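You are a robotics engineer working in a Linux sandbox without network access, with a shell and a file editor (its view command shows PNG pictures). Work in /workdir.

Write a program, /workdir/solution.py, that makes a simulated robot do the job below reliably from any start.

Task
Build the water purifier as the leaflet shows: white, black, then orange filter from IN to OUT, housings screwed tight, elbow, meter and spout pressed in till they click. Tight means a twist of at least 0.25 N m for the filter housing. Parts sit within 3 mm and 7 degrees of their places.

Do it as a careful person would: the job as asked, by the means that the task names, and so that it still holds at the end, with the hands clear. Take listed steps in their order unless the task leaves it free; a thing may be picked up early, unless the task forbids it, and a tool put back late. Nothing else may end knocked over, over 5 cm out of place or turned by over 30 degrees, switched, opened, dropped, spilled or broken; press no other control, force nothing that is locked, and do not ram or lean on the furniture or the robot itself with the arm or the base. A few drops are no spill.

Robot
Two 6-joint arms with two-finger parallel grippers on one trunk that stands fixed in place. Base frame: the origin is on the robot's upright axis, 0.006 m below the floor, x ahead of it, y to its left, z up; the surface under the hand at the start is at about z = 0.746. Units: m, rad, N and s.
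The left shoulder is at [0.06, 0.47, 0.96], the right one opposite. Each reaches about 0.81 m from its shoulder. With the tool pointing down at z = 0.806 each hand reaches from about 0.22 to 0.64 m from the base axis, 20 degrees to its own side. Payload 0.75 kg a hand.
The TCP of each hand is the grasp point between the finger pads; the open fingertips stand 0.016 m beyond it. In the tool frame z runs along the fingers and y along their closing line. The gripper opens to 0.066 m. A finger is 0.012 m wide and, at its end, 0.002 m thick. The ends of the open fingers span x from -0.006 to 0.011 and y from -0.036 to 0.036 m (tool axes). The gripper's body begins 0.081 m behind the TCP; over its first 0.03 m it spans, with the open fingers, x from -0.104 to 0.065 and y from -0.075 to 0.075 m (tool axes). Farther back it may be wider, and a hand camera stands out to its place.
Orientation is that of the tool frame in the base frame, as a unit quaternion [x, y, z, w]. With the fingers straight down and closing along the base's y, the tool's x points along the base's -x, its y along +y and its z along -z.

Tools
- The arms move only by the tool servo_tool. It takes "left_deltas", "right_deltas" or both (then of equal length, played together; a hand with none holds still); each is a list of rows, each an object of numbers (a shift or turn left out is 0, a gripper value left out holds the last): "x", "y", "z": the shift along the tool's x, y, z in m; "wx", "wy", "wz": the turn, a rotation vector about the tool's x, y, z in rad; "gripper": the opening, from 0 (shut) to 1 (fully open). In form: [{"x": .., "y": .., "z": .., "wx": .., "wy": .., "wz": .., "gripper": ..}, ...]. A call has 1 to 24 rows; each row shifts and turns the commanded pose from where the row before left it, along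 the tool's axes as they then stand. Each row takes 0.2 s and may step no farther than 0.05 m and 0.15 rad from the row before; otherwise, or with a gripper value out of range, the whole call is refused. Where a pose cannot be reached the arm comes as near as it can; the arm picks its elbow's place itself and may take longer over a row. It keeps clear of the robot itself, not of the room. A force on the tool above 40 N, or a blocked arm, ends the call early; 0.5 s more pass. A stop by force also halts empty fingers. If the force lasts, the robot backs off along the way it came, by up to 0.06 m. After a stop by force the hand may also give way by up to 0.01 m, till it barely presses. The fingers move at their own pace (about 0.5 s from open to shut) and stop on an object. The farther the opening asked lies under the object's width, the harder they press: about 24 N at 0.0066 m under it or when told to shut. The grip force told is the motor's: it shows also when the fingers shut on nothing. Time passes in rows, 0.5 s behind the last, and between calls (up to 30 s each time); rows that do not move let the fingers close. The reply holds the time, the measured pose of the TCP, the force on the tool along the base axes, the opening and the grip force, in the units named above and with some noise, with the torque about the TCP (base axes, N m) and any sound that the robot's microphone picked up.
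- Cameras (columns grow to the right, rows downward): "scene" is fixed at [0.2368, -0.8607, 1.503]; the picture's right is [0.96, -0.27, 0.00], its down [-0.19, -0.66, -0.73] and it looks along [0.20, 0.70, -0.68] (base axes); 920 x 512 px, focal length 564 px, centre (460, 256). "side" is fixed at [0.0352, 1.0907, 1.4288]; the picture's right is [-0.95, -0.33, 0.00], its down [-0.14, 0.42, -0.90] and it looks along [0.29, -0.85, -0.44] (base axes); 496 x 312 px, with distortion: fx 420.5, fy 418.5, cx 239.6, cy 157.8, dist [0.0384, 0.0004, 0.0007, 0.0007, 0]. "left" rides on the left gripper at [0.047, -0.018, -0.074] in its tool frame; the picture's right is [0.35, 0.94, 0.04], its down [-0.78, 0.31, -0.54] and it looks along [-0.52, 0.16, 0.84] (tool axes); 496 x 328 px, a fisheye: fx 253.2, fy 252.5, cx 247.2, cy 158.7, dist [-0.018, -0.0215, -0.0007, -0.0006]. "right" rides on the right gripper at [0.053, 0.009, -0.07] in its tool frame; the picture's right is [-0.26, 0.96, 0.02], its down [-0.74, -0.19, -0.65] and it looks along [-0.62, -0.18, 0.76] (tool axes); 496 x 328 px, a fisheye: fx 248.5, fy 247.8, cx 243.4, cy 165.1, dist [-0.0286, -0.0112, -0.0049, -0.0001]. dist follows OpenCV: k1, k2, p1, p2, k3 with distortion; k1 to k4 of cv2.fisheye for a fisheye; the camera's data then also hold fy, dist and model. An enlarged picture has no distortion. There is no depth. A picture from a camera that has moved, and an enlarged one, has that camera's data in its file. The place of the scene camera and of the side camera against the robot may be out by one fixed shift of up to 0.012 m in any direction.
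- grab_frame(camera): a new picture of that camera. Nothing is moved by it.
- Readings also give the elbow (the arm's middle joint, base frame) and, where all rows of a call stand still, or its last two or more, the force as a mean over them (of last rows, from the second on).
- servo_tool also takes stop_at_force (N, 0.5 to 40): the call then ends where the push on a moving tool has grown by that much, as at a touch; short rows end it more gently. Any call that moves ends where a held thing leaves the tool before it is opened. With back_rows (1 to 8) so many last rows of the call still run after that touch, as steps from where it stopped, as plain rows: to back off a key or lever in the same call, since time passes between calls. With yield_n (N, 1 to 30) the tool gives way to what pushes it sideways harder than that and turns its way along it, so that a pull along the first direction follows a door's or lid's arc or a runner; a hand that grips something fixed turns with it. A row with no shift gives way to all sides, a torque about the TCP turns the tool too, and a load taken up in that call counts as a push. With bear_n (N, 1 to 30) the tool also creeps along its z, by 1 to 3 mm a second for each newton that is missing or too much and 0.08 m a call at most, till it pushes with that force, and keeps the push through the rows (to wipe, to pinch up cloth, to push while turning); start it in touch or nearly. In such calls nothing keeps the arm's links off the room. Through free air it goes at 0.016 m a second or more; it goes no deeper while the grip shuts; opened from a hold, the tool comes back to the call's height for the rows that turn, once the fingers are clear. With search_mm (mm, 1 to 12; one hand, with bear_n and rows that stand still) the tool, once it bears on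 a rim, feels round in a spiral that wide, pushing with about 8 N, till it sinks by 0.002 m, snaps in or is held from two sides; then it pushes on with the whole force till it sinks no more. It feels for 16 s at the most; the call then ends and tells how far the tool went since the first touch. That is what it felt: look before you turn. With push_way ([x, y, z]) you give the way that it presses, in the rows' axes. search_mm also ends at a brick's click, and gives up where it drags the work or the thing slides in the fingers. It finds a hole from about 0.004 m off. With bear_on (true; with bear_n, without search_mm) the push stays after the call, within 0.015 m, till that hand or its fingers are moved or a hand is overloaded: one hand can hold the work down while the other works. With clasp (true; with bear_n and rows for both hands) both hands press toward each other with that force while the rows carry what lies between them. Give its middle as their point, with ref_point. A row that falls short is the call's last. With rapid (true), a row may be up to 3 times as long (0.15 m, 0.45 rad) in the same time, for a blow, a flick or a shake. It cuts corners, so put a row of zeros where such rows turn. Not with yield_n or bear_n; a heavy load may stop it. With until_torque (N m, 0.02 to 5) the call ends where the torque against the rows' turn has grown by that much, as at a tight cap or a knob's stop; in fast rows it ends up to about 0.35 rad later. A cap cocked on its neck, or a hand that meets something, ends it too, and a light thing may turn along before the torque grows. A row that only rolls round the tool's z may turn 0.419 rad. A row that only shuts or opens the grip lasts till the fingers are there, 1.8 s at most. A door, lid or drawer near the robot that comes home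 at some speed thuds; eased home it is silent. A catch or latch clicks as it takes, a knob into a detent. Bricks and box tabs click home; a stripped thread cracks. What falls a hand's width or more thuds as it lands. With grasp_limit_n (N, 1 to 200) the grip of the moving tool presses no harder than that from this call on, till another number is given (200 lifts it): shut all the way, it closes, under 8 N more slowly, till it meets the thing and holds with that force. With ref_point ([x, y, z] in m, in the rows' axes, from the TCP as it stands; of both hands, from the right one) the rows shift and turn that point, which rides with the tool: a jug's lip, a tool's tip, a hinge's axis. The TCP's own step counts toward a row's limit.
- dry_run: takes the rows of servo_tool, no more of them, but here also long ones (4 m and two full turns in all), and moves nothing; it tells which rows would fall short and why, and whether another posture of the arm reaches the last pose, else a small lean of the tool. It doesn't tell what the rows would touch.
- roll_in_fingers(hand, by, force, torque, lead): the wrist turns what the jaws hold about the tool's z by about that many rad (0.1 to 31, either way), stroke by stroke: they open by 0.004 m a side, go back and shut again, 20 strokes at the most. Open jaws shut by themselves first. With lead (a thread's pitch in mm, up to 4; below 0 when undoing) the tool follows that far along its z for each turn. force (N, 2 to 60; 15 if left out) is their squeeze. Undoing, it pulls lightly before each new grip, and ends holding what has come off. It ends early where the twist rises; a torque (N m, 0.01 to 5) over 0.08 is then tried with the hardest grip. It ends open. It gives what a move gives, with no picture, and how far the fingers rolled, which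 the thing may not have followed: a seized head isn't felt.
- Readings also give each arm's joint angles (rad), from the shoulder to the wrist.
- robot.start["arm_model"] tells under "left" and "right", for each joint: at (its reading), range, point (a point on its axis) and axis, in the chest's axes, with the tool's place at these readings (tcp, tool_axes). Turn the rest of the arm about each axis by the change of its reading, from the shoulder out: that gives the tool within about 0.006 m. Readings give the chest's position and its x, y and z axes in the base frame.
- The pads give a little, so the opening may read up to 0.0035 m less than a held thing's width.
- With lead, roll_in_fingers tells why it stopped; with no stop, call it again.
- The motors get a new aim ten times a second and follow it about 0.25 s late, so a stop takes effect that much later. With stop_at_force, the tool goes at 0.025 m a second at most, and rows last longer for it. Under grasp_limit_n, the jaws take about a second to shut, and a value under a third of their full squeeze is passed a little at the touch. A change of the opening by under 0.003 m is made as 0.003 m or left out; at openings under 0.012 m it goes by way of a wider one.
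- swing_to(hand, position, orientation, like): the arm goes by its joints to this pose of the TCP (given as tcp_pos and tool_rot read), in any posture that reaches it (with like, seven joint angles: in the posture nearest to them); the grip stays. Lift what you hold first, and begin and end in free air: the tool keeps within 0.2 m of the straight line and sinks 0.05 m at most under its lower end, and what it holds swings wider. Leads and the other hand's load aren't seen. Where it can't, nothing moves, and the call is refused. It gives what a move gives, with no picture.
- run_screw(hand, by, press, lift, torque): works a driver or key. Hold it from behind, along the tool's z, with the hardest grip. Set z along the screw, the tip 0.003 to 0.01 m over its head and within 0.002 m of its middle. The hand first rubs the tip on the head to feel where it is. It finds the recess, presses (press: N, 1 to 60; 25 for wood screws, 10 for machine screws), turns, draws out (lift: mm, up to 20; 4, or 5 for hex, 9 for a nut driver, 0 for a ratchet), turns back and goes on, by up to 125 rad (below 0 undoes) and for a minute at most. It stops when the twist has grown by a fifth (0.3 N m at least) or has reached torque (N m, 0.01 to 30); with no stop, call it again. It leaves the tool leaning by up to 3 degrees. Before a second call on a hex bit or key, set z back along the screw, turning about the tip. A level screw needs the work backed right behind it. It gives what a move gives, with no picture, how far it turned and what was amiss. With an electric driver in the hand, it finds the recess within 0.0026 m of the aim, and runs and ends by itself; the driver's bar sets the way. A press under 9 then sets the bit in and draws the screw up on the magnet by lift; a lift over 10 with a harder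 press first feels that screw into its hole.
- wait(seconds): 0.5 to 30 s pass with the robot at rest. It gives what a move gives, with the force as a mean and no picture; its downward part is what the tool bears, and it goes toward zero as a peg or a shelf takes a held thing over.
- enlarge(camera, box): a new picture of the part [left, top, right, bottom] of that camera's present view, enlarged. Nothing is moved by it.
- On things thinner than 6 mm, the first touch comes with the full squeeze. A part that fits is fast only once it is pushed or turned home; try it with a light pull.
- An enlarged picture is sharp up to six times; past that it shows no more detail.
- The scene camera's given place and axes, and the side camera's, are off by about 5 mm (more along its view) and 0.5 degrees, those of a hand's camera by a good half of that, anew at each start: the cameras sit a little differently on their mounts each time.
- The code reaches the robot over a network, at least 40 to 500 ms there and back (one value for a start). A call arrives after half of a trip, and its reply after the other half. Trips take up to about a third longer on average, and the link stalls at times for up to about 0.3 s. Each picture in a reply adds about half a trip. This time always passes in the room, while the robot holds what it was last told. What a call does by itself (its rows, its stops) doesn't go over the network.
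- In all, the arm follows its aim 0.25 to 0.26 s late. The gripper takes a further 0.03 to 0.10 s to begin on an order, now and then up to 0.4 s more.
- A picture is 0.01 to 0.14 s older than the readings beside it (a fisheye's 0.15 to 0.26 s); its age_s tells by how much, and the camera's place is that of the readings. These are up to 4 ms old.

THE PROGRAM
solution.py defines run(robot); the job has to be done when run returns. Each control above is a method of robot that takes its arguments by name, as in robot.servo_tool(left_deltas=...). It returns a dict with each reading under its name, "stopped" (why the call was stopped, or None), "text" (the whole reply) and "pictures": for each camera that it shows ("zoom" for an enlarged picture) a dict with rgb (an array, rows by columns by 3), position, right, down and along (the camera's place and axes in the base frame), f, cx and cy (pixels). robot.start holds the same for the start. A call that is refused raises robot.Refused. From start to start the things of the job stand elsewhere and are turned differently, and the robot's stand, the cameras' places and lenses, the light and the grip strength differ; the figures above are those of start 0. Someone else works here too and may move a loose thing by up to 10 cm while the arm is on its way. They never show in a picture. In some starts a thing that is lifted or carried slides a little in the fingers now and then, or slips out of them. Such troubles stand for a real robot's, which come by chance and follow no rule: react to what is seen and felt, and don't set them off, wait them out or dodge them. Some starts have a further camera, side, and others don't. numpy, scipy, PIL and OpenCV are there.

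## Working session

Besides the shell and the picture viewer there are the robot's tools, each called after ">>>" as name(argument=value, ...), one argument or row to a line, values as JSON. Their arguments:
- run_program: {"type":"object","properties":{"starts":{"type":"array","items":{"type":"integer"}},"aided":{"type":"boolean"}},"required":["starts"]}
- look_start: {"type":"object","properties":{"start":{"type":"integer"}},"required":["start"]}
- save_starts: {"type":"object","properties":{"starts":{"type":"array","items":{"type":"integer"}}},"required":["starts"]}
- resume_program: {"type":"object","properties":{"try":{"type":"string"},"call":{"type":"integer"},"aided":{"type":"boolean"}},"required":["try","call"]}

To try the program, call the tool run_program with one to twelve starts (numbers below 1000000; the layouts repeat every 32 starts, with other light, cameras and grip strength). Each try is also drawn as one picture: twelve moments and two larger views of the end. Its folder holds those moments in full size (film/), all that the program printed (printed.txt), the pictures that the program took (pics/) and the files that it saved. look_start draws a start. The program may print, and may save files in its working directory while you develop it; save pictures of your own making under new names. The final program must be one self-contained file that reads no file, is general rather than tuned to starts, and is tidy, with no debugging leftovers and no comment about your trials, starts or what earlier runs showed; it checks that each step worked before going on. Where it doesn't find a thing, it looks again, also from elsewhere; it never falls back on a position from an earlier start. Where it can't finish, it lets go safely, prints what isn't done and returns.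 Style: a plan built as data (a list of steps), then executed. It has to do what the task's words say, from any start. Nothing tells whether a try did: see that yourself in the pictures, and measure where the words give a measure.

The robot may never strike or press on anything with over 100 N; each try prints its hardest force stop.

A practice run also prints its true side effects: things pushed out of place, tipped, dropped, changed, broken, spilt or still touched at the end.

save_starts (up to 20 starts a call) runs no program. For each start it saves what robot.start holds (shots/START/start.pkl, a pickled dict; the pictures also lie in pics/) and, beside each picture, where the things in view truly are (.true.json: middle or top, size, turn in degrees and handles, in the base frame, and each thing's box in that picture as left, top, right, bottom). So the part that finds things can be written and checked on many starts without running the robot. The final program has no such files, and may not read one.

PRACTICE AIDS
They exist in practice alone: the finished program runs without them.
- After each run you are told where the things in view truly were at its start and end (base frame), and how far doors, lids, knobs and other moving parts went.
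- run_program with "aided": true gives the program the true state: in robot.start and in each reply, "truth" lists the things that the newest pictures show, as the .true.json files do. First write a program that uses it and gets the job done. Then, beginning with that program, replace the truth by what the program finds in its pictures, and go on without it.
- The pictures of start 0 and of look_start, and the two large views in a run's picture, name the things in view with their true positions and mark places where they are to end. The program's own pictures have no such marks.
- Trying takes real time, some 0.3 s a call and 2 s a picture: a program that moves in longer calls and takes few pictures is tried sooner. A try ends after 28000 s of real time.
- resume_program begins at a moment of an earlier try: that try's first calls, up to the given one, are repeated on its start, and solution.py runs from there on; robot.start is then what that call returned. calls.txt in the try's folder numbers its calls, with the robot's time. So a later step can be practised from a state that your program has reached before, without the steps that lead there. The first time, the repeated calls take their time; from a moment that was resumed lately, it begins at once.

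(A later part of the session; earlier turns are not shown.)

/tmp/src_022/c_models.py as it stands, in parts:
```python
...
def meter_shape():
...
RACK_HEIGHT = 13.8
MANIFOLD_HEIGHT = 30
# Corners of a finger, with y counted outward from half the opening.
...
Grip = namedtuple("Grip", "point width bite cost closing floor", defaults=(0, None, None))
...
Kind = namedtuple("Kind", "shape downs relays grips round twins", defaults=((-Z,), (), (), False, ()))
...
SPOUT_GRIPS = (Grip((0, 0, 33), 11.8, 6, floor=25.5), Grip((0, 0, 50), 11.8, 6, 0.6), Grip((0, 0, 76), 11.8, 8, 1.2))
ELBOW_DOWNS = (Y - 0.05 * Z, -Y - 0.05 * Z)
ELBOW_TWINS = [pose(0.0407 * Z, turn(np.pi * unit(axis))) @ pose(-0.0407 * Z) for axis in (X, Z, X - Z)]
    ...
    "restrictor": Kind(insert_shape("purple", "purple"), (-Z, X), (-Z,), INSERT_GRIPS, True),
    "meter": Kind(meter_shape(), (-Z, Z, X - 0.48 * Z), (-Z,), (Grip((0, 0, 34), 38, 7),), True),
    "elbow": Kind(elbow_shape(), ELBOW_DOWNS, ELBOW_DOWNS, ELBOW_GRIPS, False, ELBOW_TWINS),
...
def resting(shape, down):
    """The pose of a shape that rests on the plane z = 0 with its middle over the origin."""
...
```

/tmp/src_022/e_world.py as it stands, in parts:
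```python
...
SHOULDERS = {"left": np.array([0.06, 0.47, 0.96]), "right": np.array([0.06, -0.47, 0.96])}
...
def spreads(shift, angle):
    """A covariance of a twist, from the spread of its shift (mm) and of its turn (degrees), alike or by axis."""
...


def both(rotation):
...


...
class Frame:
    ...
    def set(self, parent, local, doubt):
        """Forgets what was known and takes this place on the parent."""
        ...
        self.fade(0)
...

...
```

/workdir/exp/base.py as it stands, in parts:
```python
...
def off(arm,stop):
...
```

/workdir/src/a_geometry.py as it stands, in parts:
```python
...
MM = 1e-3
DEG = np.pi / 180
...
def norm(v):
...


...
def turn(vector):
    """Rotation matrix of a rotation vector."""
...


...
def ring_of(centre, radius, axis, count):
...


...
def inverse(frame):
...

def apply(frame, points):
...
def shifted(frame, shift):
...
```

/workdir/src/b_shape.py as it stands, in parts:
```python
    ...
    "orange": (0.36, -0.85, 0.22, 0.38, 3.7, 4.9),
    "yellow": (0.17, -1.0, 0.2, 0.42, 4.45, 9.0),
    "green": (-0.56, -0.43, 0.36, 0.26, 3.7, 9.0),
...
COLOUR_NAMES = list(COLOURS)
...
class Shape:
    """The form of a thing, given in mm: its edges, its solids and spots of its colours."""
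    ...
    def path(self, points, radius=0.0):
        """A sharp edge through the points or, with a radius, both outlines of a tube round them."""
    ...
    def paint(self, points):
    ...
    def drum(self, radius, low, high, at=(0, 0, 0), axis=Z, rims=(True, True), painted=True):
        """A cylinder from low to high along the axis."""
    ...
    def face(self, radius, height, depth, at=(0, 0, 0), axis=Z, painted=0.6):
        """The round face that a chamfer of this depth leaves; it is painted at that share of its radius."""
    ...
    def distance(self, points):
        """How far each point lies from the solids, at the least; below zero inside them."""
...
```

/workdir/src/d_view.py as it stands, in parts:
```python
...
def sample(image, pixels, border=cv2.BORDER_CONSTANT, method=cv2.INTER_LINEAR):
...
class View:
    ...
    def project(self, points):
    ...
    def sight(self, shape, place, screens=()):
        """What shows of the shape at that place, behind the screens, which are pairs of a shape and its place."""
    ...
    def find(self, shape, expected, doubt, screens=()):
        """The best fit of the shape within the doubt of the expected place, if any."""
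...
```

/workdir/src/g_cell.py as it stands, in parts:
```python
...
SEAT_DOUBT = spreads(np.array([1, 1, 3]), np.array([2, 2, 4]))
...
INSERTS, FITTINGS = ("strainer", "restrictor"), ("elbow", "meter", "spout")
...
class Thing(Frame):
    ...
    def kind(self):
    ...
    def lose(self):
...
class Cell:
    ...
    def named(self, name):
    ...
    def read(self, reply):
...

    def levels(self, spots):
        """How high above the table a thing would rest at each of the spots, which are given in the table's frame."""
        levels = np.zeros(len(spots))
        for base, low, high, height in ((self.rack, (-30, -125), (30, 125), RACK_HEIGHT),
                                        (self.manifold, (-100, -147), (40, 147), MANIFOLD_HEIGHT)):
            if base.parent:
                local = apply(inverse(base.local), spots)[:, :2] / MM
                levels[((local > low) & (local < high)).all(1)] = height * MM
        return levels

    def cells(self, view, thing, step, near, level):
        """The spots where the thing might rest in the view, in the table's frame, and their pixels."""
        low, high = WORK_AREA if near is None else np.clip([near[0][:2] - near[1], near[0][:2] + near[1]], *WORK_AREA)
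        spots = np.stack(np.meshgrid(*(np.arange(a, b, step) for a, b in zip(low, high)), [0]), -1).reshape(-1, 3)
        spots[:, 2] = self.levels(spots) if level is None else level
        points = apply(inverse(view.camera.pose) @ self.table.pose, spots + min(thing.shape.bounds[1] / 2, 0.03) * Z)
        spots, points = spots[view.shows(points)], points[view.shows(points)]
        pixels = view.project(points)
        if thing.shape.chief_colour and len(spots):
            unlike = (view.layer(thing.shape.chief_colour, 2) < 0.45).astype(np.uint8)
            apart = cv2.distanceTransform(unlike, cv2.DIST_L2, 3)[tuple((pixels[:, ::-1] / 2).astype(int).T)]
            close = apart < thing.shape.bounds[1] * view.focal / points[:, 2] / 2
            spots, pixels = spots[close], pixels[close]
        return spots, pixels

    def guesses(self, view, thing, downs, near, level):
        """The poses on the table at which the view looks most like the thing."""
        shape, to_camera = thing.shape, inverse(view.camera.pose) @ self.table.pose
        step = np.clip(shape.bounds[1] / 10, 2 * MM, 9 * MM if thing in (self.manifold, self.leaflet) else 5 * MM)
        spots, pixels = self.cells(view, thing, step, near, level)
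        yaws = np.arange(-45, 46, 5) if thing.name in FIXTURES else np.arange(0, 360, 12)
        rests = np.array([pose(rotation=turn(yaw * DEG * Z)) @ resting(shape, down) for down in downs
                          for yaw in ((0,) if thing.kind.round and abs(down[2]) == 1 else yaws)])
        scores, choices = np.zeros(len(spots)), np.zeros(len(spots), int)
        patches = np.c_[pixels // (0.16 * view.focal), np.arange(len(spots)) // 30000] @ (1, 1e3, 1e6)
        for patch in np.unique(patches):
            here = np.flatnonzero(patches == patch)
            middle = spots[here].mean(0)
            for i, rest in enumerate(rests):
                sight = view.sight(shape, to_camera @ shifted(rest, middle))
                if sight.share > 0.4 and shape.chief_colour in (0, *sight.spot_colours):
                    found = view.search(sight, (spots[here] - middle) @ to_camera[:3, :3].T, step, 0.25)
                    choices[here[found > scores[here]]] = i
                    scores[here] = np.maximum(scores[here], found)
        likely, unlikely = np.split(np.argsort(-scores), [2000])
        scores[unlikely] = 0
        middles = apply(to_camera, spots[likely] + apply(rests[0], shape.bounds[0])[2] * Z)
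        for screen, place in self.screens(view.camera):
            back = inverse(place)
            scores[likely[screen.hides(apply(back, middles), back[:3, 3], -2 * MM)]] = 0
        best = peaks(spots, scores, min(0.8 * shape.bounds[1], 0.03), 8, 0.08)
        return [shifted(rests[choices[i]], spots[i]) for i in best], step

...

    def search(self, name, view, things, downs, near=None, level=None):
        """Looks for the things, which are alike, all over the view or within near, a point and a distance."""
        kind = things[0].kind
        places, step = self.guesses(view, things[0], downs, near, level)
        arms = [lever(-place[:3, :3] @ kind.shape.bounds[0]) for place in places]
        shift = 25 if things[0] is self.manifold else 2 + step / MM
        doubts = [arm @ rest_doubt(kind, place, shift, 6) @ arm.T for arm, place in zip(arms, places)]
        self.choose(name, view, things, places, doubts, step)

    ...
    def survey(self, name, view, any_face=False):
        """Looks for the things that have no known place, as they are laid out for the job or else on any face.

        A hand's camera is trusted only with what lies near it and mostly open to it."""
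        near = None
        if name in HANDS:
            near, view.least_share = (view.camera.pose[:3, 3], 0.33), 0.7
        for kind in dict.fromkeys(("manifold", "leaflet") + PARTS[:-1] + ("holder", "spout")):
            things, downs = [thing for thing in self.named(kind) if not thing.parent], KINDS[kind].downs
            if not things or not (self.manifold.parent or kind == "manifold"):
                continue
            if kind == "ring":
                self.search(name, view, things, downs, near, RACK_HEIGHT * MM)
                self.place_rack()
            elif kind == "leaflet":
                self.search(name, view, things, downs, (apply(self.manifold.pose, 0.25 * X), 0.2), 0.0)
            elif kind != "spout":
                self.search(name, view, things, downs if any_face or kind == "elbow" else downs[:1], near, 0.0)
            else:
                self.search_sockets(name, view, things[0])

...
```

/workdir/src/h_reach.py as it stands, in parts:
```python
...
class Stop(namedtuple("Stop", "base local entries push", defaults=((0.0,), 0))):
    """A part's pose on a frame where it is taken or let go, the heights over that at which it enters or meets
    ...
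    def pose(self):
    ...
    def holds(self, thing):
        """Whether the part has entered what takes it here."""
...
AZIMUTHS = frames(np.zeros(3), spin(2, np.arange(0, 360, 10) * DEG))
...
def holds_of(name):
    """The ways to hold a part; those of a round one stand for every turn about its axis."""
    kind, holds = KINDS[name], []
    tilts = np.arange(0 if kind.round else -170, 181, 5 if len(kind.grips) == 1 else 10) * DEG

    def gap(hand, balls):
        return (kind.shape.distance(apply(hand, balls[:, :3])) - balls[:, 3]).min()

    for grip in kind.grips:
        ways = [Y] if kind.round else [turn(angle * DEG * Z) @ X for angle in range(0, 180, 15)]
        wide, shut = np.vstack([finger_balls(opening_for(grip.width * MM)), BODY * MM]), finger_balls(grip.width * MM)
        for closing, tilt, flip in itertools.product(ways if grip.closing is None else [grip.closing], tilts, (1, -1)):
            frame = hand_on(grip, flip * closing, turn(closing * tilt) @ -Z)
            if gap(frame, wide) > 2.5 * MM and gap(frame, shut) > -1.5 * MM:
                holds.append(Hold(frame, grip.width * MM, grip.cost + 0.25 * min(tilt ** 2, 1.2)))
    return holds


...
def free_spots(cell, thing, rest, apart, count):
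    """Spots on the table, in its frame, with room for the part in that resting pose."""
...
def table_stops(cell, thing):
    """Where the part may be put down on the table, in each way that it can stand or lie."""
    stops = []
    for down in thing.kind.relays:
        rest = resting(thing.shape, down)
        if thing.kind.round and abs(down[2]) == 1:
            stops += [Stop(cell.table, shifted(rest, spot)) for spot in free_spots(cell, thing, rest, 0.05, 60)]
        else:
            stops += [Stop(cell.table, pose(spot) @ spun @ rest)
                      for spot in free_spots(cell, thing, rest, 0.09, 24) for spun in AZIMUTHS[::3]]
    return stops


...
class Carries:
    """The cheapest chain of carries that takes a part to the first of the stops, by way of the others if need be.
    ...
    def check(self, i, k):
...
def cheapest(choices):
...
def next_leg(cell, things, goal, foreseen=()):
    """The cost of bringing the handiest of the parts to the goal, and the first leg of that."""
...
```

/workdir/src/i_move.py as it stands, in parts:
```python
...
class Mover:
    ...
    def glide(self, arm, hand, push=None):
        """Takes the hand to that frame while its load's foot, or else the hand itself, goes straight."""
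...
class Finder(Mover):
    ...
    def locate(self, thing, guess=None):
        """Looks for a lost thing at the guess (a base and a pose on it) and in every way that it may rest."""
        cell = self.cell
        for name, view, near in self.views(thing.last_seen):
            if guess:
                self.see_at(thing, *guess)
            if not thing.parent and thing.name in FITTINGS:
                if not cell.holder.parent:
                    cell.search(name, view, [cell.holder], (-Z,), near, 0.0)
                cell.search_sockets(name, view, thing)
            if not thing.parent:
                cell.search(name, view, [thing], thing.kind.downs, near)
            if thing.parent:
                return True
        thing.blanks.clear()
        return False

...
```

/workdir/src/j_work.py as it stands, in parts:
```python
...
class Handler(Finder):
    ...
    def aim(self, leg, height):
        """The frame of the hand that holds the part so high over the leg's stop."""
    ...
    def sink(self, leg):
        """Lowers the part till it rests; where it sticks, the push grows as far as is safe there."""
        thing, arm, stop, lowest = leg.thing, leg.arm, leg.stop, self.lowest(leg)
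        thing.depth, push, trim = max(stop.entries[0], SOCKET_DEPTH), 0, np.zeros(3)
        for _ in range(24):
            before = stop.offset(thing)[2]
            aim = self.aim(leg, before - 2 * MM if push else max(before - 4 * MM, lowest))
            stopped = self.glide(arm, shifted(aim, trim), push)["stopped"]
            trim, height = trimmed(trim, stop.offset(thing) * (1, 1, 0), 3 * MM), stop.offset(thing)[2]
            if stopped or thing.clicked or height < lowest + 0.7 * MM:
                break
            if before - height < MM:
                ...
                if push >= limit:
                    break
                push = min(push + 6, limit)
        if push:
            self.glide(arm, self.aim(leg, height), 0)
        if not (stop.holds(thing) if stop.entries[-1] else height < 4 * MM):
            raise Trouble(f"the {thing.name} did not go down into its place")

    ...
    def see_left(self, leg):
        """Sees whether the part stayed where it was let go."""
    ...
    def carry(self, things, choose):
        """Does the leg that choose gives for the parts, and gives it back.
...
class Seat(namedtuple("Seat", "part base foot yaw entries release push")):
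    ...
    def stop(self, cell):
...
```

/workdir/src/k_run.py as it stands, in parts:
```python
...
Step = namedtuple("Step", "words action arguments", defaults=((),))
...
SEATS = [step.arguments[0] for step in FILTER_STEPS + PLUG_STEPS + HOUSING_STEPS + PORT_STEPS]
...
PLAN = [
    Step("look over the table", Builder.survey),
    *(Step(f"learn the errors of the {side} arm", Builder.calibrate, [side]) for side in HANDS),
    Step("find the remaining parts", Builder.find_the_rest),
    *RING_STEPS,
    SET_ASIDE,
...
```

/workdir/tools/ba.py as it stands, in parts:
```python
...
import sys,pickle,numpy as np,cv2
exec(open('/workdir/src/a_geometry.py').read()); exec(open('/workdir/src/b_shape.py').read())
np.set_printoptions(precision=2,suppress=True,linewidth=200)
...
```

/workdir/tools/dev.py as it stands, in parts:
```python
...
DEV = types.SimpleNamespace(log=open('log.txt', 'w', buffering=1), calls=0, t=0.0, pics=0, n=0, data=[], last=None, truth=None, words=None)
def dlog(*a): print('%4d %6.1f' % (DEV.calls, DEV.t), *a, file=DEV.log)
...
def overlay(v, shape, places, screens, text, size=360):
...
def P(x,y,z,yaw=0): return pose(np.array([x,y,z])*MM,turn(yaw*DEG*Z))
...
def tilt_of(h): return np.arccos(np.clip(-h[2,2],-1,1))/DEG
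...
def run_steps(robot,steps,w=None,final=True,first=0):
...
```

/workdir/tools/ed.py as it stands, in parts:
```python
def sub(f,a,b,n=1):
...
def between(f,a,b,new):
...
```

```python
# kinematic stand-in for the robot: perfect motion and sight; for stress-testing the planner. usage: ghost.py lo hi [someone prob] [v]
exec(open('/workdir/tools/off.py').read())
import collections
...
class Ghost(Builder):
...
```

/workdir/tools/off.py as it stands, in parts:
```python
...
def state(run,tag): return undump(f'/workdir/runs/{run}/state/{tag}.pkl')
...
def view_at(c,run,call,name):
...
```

View /workdir/v/a.png

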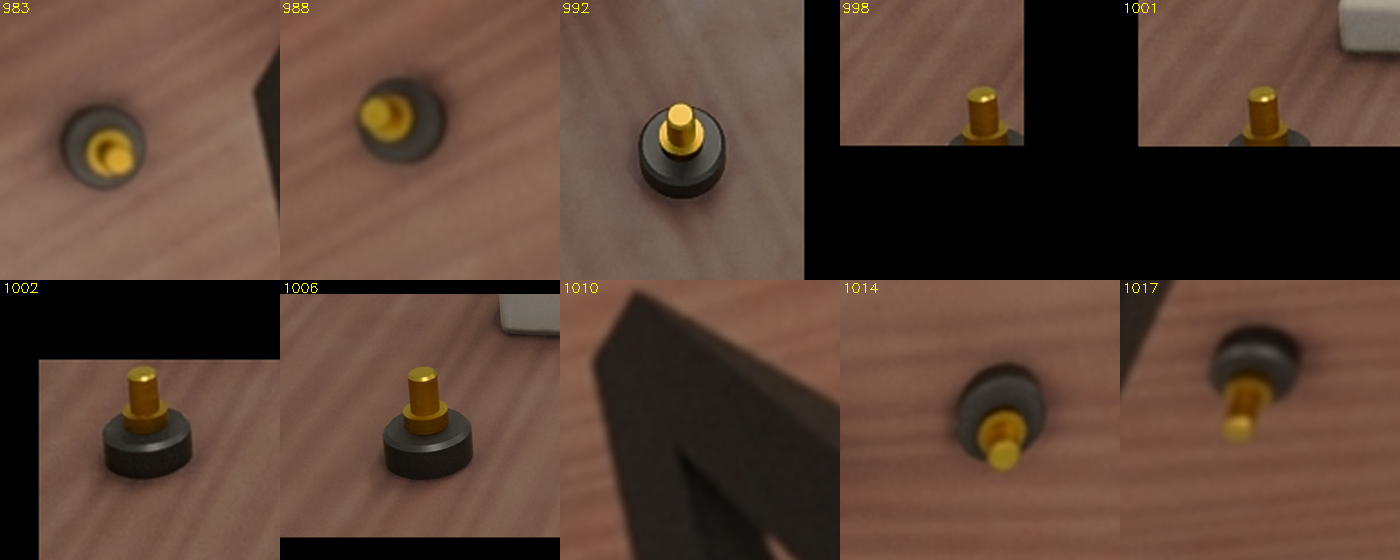

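```bash
cd /workdir && cat > /tmp/t3.py <<'EOF'
exec(open('/workdir/tools/off.py').read())
run='033_start63'; w=state(run,'s24'); c=w.cell; t=c.named('meter')[0]
def meter(cr=9.3,c1=24,b0=25.6,br=17,d0=27.6,d1=40.3):
    shape = Shape(2.0)
    shape.colour = "orange"
    shape.drum(6, 0, 17, rims=(True, False))
    shape.drum(cr, 17, c1, painted=False)
    shape.colour = "black"
    shape.face(br,-b0,d0-b0,axis=-Z,painted=.8)
    shape.drum(19, d0, d1)
    shape.colour = "white"
    shape.face(16.5, 41.7, 1.4)
    return shape
ims=[]
for sh in (t.shape,meter()):
  for call,name in ((992,'scene'),(1006,'side'),(1014,'left'),(983,'left')):
    v=view_at(c,run,call,name); place=inverse(v.camera.pose)@c.table.pose@shifted(resting(sh,Z),np.array([.563,.216,0]))
    f=v.find(sh,place,both(inverse(v.camera.pose)[:3,:3])@spreads(np.array([8,8,1]),.1)@both(inverse(v.camera.pose)[:3,:3]).T)
    s=v.sight(sh,f.pose); px=sample(v.image,v.project(s.spots)[None])[0] if len(s.spots) else np.zeros((0,3)); L=np.log(px+12)
    print(call,'%.2f %.2f'%(f.edge_share,f.colour_share),[(COLOUR_NAMES[k],np.round([(L[m,0]-L[m,1]).mean(),(L[m,2]-L[m,1]).mean(),np.log(px[m].mean()+12)],2).tolist()) for k in set(s.spot_colours) for m in [s.spot_colours==k]])
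    DEV.calls=call; overlay(v,sh,[f.pose],[],str(call),350); ims.append(cv2.imread(max(glob.glob('fit/*'),key=os.path.getmtime)))
cv2.imwrite('/workdir/v/a.png',np.vstack([np.hstack(ims[:4]),np.hstack(ims[4:])]))
EOF
python3 /tmp/t3.py
```

```text
992 0.90 0.08 [('black', [0.20999999344348907, -0.23000000417232513, 3.509999990463257]), ('orange', [0.4000000059604645, -1.6200000047683716, 4.239999771118164])]
1006 0.95 0.17 [('black', [0.18000000715255737, -0.20000000298023224, 3.509999990463257]), ('orange', [0.49000000953674316, -1.5099999904632568, 4.079999923706055])]
1014 0.95 0.02 [('black', [0.3100000023841858, -0.20999999344348907, 3.809999942779541]), ('orange', [0.4399999976158142, -1.809999942779541, 4.369999885559082])]
983 0.81 0.05 [('orange', [0.3700000047683716, -1.6699999570846558, 4.309999942779541])]
992 0.92 0.08 [('black', [0.11999999731779099, -0.14000000059604645, 4.159999847412109]), ('orange', [0.4000000059604645, -1.6299999952316284, 4.239999771118164])]
1006 0.73 0.18 [('black', [0.11999999731779099, -0.1599999964237213, 3.869999885559082]), ('orange', [0.5, -1.5099999904632568, 4.079999923706055])]
1014 0.80 0.02 [('black', [0.1899999976158142, -0.20999999344348907, 3.9700000286102295]), ('orange', [0.44999998807907104, -1.809999942779541, 4.360000133514404])]
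983 0.72 0.04 [('black', [0.10000000149011612, -0.1599999964237213, 4.400000095367432]), ('orange', [0.3700000047683716, -1.690000057220459, 4.309999942779541])]
```

View /workdir/v/a.png

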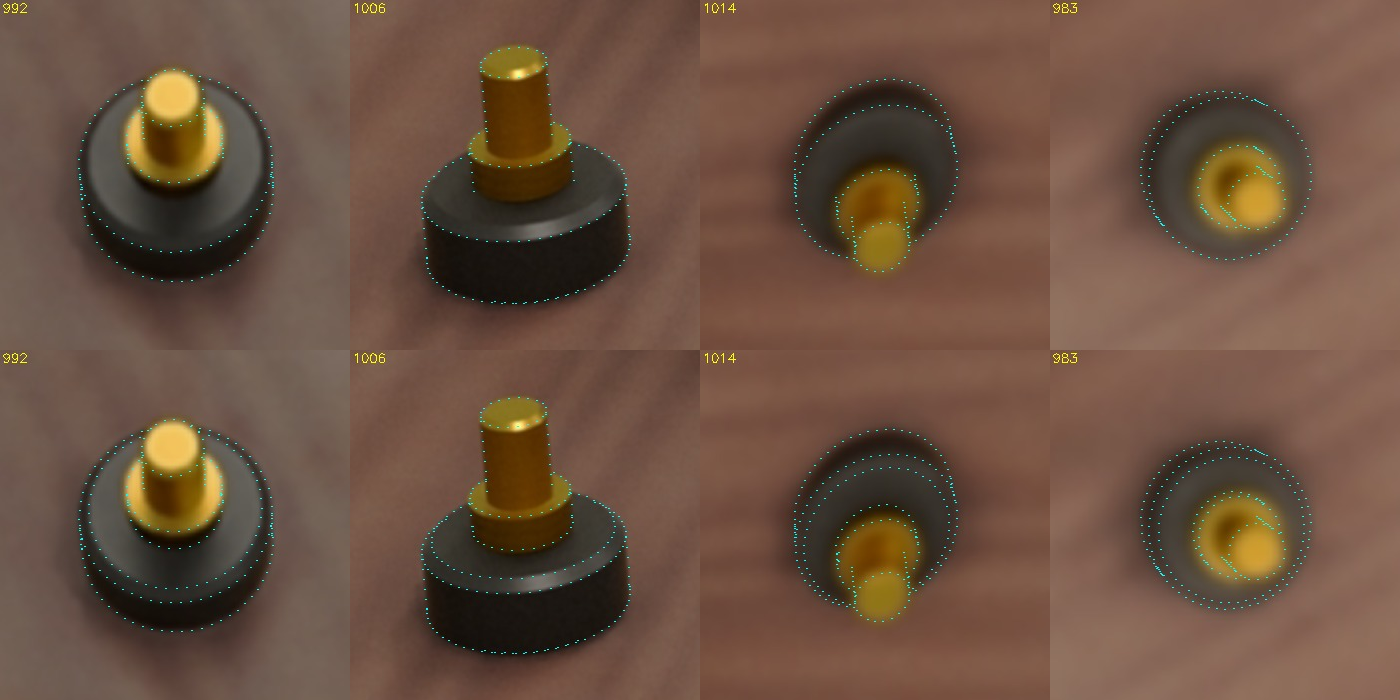

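```bash
cd /workdir && cat > /tmp/e.py <<'EOF'
exec(open('/workdir/tools/ed.py').read())
sub('src/b_shape.py','''    "yellow":''','''    "brass": (0.38, -1.25, 0.22, 0.6, 3.6, 9.0),
    "yellow":''')
sub('src/c_models.py','''    shape.colour = "orange"
    shape.drum(6, 0, 17, rims=(True, False))
    shape.drum(9.3, 17, 27.2, rims=(True, False), painted=False)
    shape.colour = "black"
    shape.drum(19, 27.2, 40.3)
''','''    shape.colour = "brass"
    shape.drum(6, 0, 17, rims=(True, False))
    shape.drum(9.3, 17, 27.2, rims=(True, False), painted=False)
    shape.paint(ring_of((0, 0, 0), 3, Z, 3))
    shape.colour = "black"
    shape.drum(19, 27.2, 40.3)
    shape.paint(ring_of((0, 0, 27.2), 14, Z, 4))
''')
sub('src/c_models.py','''    "meter": Kind(meter_shape(), (-Z, Z, X - 0.48 * Z), (-Z,), (Grip((0, 0, 34), 38, 7),), True),''',
'''    "meter": Kind(meter_shape(), (*METER_RELAYS, Z, X), METER_RELAYS, METER_GRIPS, True),''')
sub('src/c_models.py','''ELBOW_DOWNS =''','''METER_GRIPS = (Grip((0, 0, 34), 38, 7), Grip((0, 0, 20), 18.6, 6, 0.6))
METER_RELAYS = (-Z, X - 0.48 * Z)
ELBOW_DOWNS =''')
sub('src/h_reach.py','5 if len(kind.grips) == 1 else 10','5 if kind.round and len(kind.grips) < 3 else 10')
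sub('src/j_work.py','''        if push:
            self.glide(arm, self.aim(leg, height), 0)
        if not (stop.holds(thing) if stop.entries[-1] else height < 4 * MM):
''','''        arrived = stop.holds(thing) if stop.entries[-1] else height < 4 * MM
        if push:
            self.glide(arm, self.aim(leg, height), 0)
        if not arrived:
''')
EOF
python3 /tmp/e.py; cat > tools/poses.py <<'EOF'
import sys; names=sys.argv[1:]; sys.argv=sys.argv[:1]
exec(open('/workdir/tools/ghost.py').read())
w=Ghost(2,0); c=w.cell
for t in c.loose:
    if t.name not in('ring','spout'): t.parent=None
f=c.named('black filter')[0]
for seat in {s.part:s for s in SEATS[::-1]+[SEATS[4]]}.values():
    if seat.part in('black filter','orange filter') or names and seat.part.split()[-1] not in names: continue
    f.set(c.manifold,P(0,0,16),SEAT_DOUBT)
    for n in INSERTS: c.named(n)[0].fitted=True
    t=c.named(seat.part)[0]
    for down in t.kind.downs:
        out=[]; t0=time.process_time()
        for xy in ((.35,-.4),(.55,-.35),(.66,-.25),(.5,.45)):
            for yaw in (0,90,180,270) if not(t.kind.round and abs(down[2])==1) else (0,):
                t.set(c.table,pose(np.r_[xy,0],turn(yaw*DEG*Z))@resting(t.shape,down),SEAT_DOUBT)
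                out.append('%.0f'%next_leg(c,[t],(seat if t.kind.round else seat.loosely).stop(c))[0])
            out.append('|')
        print(t.name,np.round(down,2),' '.join(out),'%.0fs'%(time.process_time()-t0),flush=True)
    t.parent=None
EOF
(python3 tools/poses.py meter plug filter strainer & python3 tools/poses.py housing elbow spout; wait)
```

```text
meter [-0. -0. -1.] 2 | 2 | 2 | 2 | 0s
meter [ 1.   0.  -0.5] 2 2 2 2 | 2 2 2 2 | 4 3 2 3 | 2 2 2 2 | 1s
meter [0. 0. 1.] inf | inf | inf | inf | 3s
meter [1. 0. 0.] 2 2 3 2 | 4 2 3 2 | 5 5 2 3 | 2 2 3 2 | 3s
strainer [-0. -0. -1.] 2 | 2 | 2 | 2 | 1s
strainer [1. 0. 0.] 3 3 7 3 | 5 4 4 3 | inf inf 3 6 | 3 3 4 3 | 4s
plug [-0. -0. -1.] 2 | 2 | 2 | 3 | 1s
plug [0. 0. 1.] inf | inf | inf | inf | 0s
spout [0. 1. 0.] 4 6 4 4 | 5 4 4 5 | 6 5 8 7 | 5 7 5 6 | 16s
plug [ 1.   0.  -0.6] 2 2 3 2 | 3 2 2 2 | 3 3 3 3 | 3 3 3 3 | 4s
plug [1. 0. 0.] 3 3 3 3 | 3 3 3 3 | inf 4 3 4 | 3 3 3 3 | 3s
white filter [-0. -0. -1.] 2 | 2 | 2 | 2 | 0s
white filter [1. 0. 0.] 2 2 3 2 | 3 2 2 2 | inf 7 2 3 | 2 2 3 2 | 2s
spout [-0. -1. -0.] 3 3 3 3 | 3 3 3 3 | 4 5 9 4 | 5 6 5 7 | 9s
elbow [ 0.   1.  -0.1] 4 7 4 5 | 5 5 4 6 | inf 5 inf 7 | 4 5 4 4 | 1s
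elbow [-0.  -1.  -0.1] 2 2 2 4 | 2 3 2 3 | inf 5 inf 2 | 2 2 2 3 | 0s
housing [1. 0. 0.] 2 2 3 2 | 2 2 2 2 | 5 3 2 3 | 3 2 3 2 | 1s
housing [-0. -0. -1.] 2 | 2 | 2 | 2 | 0s
housing [0. 0. 1.] 5 | 5 | 5 | 5 | 2s
```

```bash
cd /workdir && cat > /tmp/t4.py <<'EOF'
import sys; sys.argv=sys.argv[:1]
exec(open('/workdir/tools/ghost.py').read())
w=Ghost(2,0); c=w.cell
for t in c.loose:
    if t.name not in('ring','spout'): t.parent=None
for name,side in (('meter',X-.48*Z),('meter',X),('plug',X-.55*Z),('plug',X)):
    t=c.named(name)[0]; t.set(c.table,P(450,-400,0)@resting(t.shape,Z),SEAT_DOUBT)
    st=[Stop(c.table,P(450,-400,0,y)@resting(t.shape,side)) for y in range(0,360,30)]
    C=Carries(c,t,st); print(name,side)
    for k,(arm,h) in enumerate(C.options):
        if arm.side=='right' and tilt_of(h.frame)>95:
            a=C.least[0,k],C.least[1:,k].min()
            for i in range(len(C.stops)):
                if np.isfinite(C.least[i,k]): C.check(i,k)
            print('  w%.0f t%.0f'%(h.width/MM,tilt_of(h.frame)),'%.1f %.1f'%a,'-> %.1f %.1f'%(C.least[0,k],C.least[1:,k].min()),end=';')
    print(); t.parent=None
EOF
python3 /tmp/t4.py
```

```text
meter [ 1.   0.  -0.5]
  w38 t100 inf 1.1 -> inf 1.1;  w38 t100 inf 1.1 -> inf 1.1;  w38 t105 1.4 1.1 -> inf 1.1;  w38 t105 inf 1.1 -> inf 1.1;  w38 t110 1.2 1.1 -> inf 1.3;  w38 t110 inf 1.1 -> inf 1.1;  w38 t115 1.2 1.1 -> inf 3.6;  w38 t115 inf 1.1 -> inf 1.2;  w38 t120 1.1 inf -> inf inf;  w38 t120 inf 1.1 -> inf 1.8;  w38 t125 1.1 inf -> inf inf;  w38 t125 inf 1.1 -> inf inf;  w38 t130 1.1 inf -> 3.5 inf;  w38 t130 inf 1.1 -> inf inf;  w38 t135 1.1 inf -> 2.9 inf;  w38 t135 1.1 1.2 -> 2.9 inf;  w38 t140 1.1 inf -> 2.9 inf;  w38 t140 1.1 1.2 -> 1.9 inf;  w38 t145 1.1 inf -> 2.8 inf;  w38 t145 1.1 1.5 -> 1.9 inf;  w38 t150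 1.1 inf -> 2.7 inf;  w38 t150 1.1 inf -> 1.9 inf;  w38 t155 1.1 inf -> 2.5 inf;  w38 t155 1.1 inf -> 1.8 inf;  w38 t160 1.1 inf -> 2.2 inf;  w38 t160 1.1 inf -> 1.8 inf;  w38 t165 1.1 inf -> 1.8 inf;  w38 t165 1.1 inf -> 1.8 inf;  w38 t170 1.1 inf -> 1.8 inf;  w38 t170 1.1 inf -> 1.7 inf;  w38 t175 1.1 inf -> 1.7 inf;  w38 t175 1.1 inf -> 1.7 inf;  w38 t180 1.1 inf -> 1.6 inf;  w38 t180 1.1 inf -> 1.6 inf;
meter [1. 0. 0.]
  w38 t100 inf 1.1 -> inf 1.1;  w38 t100 inf 1.1 -> inf 1.1;  w38 t105 1.4 1.1 -> inf 1.1;  w38 t105 inf 1.1 -> inf 1.1;  w38 t110 1.2 1.1 -> inf 1.1;  w38 t110 inf 1.1 -> inf 1.1;  w38 t115 1.2 1.1 -> inf 1.1;  w38 t115 inf 1.1 -> inf 1.1;  w38 t120 1.1 1.1 -> inf 1.1;  w38 t120 inf 1.1 -> inf 1.1;  w38 t125 1.1 1.1 -> inf 1.1;  w38 t125 inf 1.1 -> inf 1.1;  w38 t130 1.1 1.1 -> 3.5 1.1;  w38 t130 inf 1.1 -> inf 1.1;  w38 t135 1.1 1.1 -> 2.9 1.3;  w38 t135 1.1 1.1 -> 2.9 1.1;  w38 t140 1.1 1.1 -> 2.9 3.1;  w38 t140 1.1 1.1 -> 1.9 1.2;  w38 t145 1.1 inf -> 2.8 inf;  w38 t145 1.1 1.1 -> 1.9 1.7;  w38 t150 1.1 inf -> 2.7 inf;  w38 t150 1.1 1.1 -> 1.9 3.4;  w38 t155 1.1 inf -> 2.5 inf;  w38 t155 1.1 1.1 -> 1.8 inf;  w38 t160 1.1 inf -> 2.2 inf;  w38 t160 1.1 1.2 -> 1.8 inf;  w38 t165 1.1 inf -> 1.8 inf;  w38 t165 1.1 1.2 -> 1.8 inf;  w38 t170 1.1 inf -> 1.8 inf;  w38 t170 1.1 1.5 -> 1.7 inf;  w38 t175 1.1 inf -> 1.7 inf;  w38 t175 1.1 inf -> 1.7 inf;  w38 t180 1.1 inf -> 1.6 inf;  w38 t180 1.1 inf -> 1.6 inf;
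plug [ 1.   0.  -0.6]
  w24 t100 inf 1.1 -> inf 1.1;  w24 t100 inf 1.1 -> inf 1.1;  w24 t105 inf 1.1 -> inf 1.3;  w24 t105 inf 1.1 -> inf 1.1;  w24 t110 1.2 1.1 -> inf 4.3;  w24 t110 inf 1.1 -> inf 1.3;  w24 t115 1.2 inf -> inf inf;  w24 t115 inf 1.1 -> inf 2.0;  w24 t120 1.1 inf -> inf inf;  w24 t120 inf 1.1 -> inf inf;  w24 t125 1.1 inf -> inf inf;  w24 t125 inf 1.1 -> inf inf;  w24 t130 1.1 inf -> 4.9 inf;  w24 t130 inf 1.2 -> inf inf;  w24 t135 1.1 inf -> 4.0 inf;  w24 t135 1.1 1.3 -> 5.3 inf;  w24 t140 1.1 inf -> 3.5 inf;  w24 t140 1.1 1.5 -> 3.2 inf;  w24 t145 1.1 inf -> 3.2 inf;  w24 t145 1.1 inf -> 2.8 inf;  w24 t150 1.1 inf -> 2.8 inf;  w24 t150 1.1 inf -> 2.5 inf;  w24 t155 1.1 inf -> 2.4 inf;  w24 t155 1.1 inf -> 2.1 inf;  w24 t160 1.1 inf -> 1.9 inf;  w24 t160 1.1 inf -> 1.8 inf;  w24 t165 1.1 inf -> 1.8 inf;  w24 t165 1.1 inf -> 1.8 inf;  w24 t170 1.1 inf -> 1.7 inf;  w24 t170 1.1 inf -> 1.7 inf;  w24 t175 1.1 inf -> 1.6 inf;  w24 t175 1.1 inf -> 1.6 inf;  w24 t180 1.1 inf -> 1.5 inf;  w24 t180 1.1 inf -> 1.5 inf;
plug [1. 0. 0.]
  w24 t100 inf 1.1 -> inf 1.1;  w24 t100 inf 1.1 -> inf 1.1;  w24 t105 inf 1.1 -> inf 1.1;  w24 t105 inf 1.1 -> inf 1.1;  w24 t110 1.2 1.1 -> inf 1.1;  w24 t110 inf 1.1 -> inf 1.1;  w24 t115 1.2 1.1 -> inf 1.1;  w24 t115 inf 1.1 -> inf 1.1;  w24 t120 1.1 1.1 -> inf 1.1;  w24 t120 inf 1.1 -> inf 1.1;  w24 t125 1.1 1.1 -> inf 1.1;  w24 t125 inf 1.1 -> inf 1.1;  w24 t130 1.1 1.1 -> 4.9 1.1;  w24 t130 inf 1.1 -> inf 1.1;  w24 t135 1.1 1.1 -> 4.0 1.6;  w24 t135 1.1 1.1 -> 5.3 1.1;  w24 t140 1.1 inf -> 3.5 inf;  w24 t140 1.1 1.1 -> 3.2 1.4;  w24 t145 1.1 inf -> 3.2 inf;  w24 t145 1.1 1.1 -> 2.8 2.3;  w24 t150 1.1 inf -> 2.8 inf;  w24 t150 1.1 1.1 -> 2.5 inf;  w24 t155 1.1 inf -> 2.4 inf;  w24 t155 1.1 1.2 -> 2.1 inf;  w24 t160 1.1 inf ->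 1.9 inf;  w24 t160 1.1 1.2 -> 1.8 inf;  w24 t165 1.1 inf -> 1.8 inf;  w24 t165 1.1 1.3 -> 1.8 inf;  w24 t170 1.1 inf -> 1.7 inf;  w24 t170 1.1 inf -> 1.7 inf;  w24 t175 1.1 inf -> 1.6 inf;  w24 t175 1.1 inf -> 1.6 inf;  w24 t180 1.1 inf -> 1.5 inf;  w24 t180 1.1 inf -> 1.5 inf;
```

```bash
cd /workdir && cat > /tmp/e.py <<'EOF'
exec(open('/workdir/tools/ed.py').read())
sub('src/c_models.py','''    "meter": Kind(meter_shape(), (*METER_RELAYS, Z, X), METER_RELAYS, METER_GRIPS, True),''','''    "meter": Kind(meter_shape(), (-Z, Z, X - 0.48 * Z, X), (-Z,), (Grip((0, 0, 34), 38, 7),), True),''')
sub('src/c_models.py','''METER_GRIPS = (Grip((0, 0, 34), 38, 7), Grip((0, 0, 20), 18.6, 6, 0.6))
METER_RELAYS = (-Z, X - 0.48 * Z)
''','')
sub('src/h_reach.py','5 if kind.round and len(kind.grips) < 3 else 10','5 if len(kind.grips) == 1 else 10')
sub('src/h_reach.py','''in each way that it can stand or lie."""
    stops = []
    for down in thing.kind.relays:
''','''in each way that suits it; on its side, if it is upside down."""
    stops = []
    for down in (X, -Z) if thing.kind.round and thing.pose[2, 2] < -0.5 else thing.kind.relays:
''')
between('src/g_cell.py','    def levels(self','    def cells(','''    def levels(self, spots, highest):
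        """How high above the table a thing would rest at each of the spots, which are given in the table's frame."""
        levels = np.zeros(len(spots))
        for base, low, high, height in ((self.rack, (-30, -125), (30, 125), RACK_HEIGHT),
                                        (self.manifold, (-44, -170), (-16, 170), TAB_HEIGHT),
                                        (self.manifold, (-100, -147), (40, 147), MANIFOLD_HEIGHT)):
            if base.parent and height <= highest:
                local = apply(inverse(base.local), spots)[:, :2] / MM
                levels[((local > low) & (local < high)).all(1)] = height
        return levels

''')
sub('src/g_cell.py','''    def cells(self, view, thing, step, near, level):''','''    def cells(self, view, thing, step, near, levels):''')
sub('src/g_cell.py','''spots[:, 2] = self.levels(spots) if level is None else level''','''spots[:, 2] = np.maximum(self.levels(spots, levels[1]), levels[0]) * MM''')
sub('src/g_cell.py','downs, near, level):','downs, near, levels):')
sub('src/g_cell.py','step, near, level)','step, near, levels)')
sub('src/g_cell.py','''near=None, level=None):
        """Looks for the things, which are alike, all over the view or within near, a point and a distance."""''','''near=None, levels=(0, TAB_HEIGHT)):
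        """Looks for the things, which are alike, all over the view or within near, a point and a distance, on what
        lies between the two levels (mm above the table)."""''')
sub('src/g_cell.py','downs, near, level)\n','downs, near, levels)\n')
sub('src/g_cell.py','near, RACK_HEIGHT * MM)','near, (RACK_HEIGHT, RACK_HEIGHT))')
sub('src/g_cell.py','0.25 * X), 0.2), 0.0)','0.25 * X), 0.2))')
sub('src/g_cell.py','downs[:1], near, 0.0)','downs[:1], near)')
sub('src/i_move.py','(-Z,), near, 0.0)','(-Z,), near)')
sub('src/i_move.py','thing.kind.downs, near)','thing.kind.downs, near, (0, MANIFOLD_HEIGHT))')
sub('src/g_cell.py','''How high above the table a thing would rest at each of the spots, which are given in the table's frame.''','''How many mm above the table a thing would rest at each of the spots, given in the table's frame.''')
sub('src/c_models.py','MANIFOLD_HEIGHT = 30','MANIFOLD_HEIGHT, TAB_HEIGHT = 30, 6')
EOF
python3 /tmp/e.py; cat > exp/topple.py <<'EOF'
ATTEMPTS=6
def topple(w,name,i,down,drop):
    c=w.cell; t=c.named(name)[i]
    if not t.parent and not w.locate(t): return
    rest=resting(t.shape,down)
    for _ in range(2):
        spots=sorted(free_spots(c,t,rest,.05,60),key=lambda s:norm((s-t.middle)[:2])+2*abs(min(norm((s-p)[:2]) for p in SHOULDERS.values())-.45))[:3]
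        side=[Stop(c.table,pose(s)@a@resting(t.shape,X)) for s in spots[:1] for a in AZIMUTHS[::3]] if down[2]>.9 else []
        def choose(some): return cheapest(Carries(c,t,[Stop(c.table,pose(s+drop*Z)@a@rest)]+side) for s in spots for a in AZIMUTHS[::6])[1]
        if not choose([t]): dlog('NOTOPPLE',name); return
        leg=w.carry([t],choose)
        if leg.last: break
        w.see_left(leg)
        if not t.parent and not w.locate(t): return
    dlog('TOPPLED',name); t.lose(); w.locate(t)
SETS=[[('meter',0,Z,.002),('plug',0,X,.012),('strainer',0,X,.01),('white filter',0,X,.004),('spout',0,Y,.01)],
      [('plug',1,Z,.002),('meter',0,X,.012),('restrictor',0,X,.01),('black filter',0,X,.004),('housing',0,Z,.001),('ring',1,-Z,.02)]]
def run(robot):
    k=int(robot.start['left_tcp_pos'][0]*1e4)%2; print('set',k)
    run_steps(robot,PLAN[:4]+[Step('topple '+a[0],topple,a) for a in SETS[k]]+PLAN[4:])
EOF
python3 tools/poses.py meter plug; tools/build.sh exp/topple.py
```

```text
meter [-0. -0. -1.] 2 | 2 | 2 | 2 | 0s
meter [0. 0. 1.] 5 | 5 | 5 | 5 | 3s
meter [ 1.   0.  -0.5] 2 2 2 2 | 2 2 2 2 | 7 3 2 3 | 2 2 2 2 | 1s
meter [1. 0. 0.] 2 2 3 2 | 4 2 3 2 | inf 7 2 3 | 2 2 3 2 | 2s
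plug [-0. -0. -1.] 2 | 2 | 2 | 3 | 1s
plug [0. 0. 1.] 7 | 7 | 7 | 7 | 8s
plug [ 1.   0.  -0.6] 2 2 3 2 | 3 2 2 2 | 3 3 3 3 | 3 3 3 3 | 4s
plug [1. 0. 0.] 3 3 3 3 | 3 3 3 3 | inf 4 3 4 | 3 3 3 3 | 3s
2838 solution.py
```

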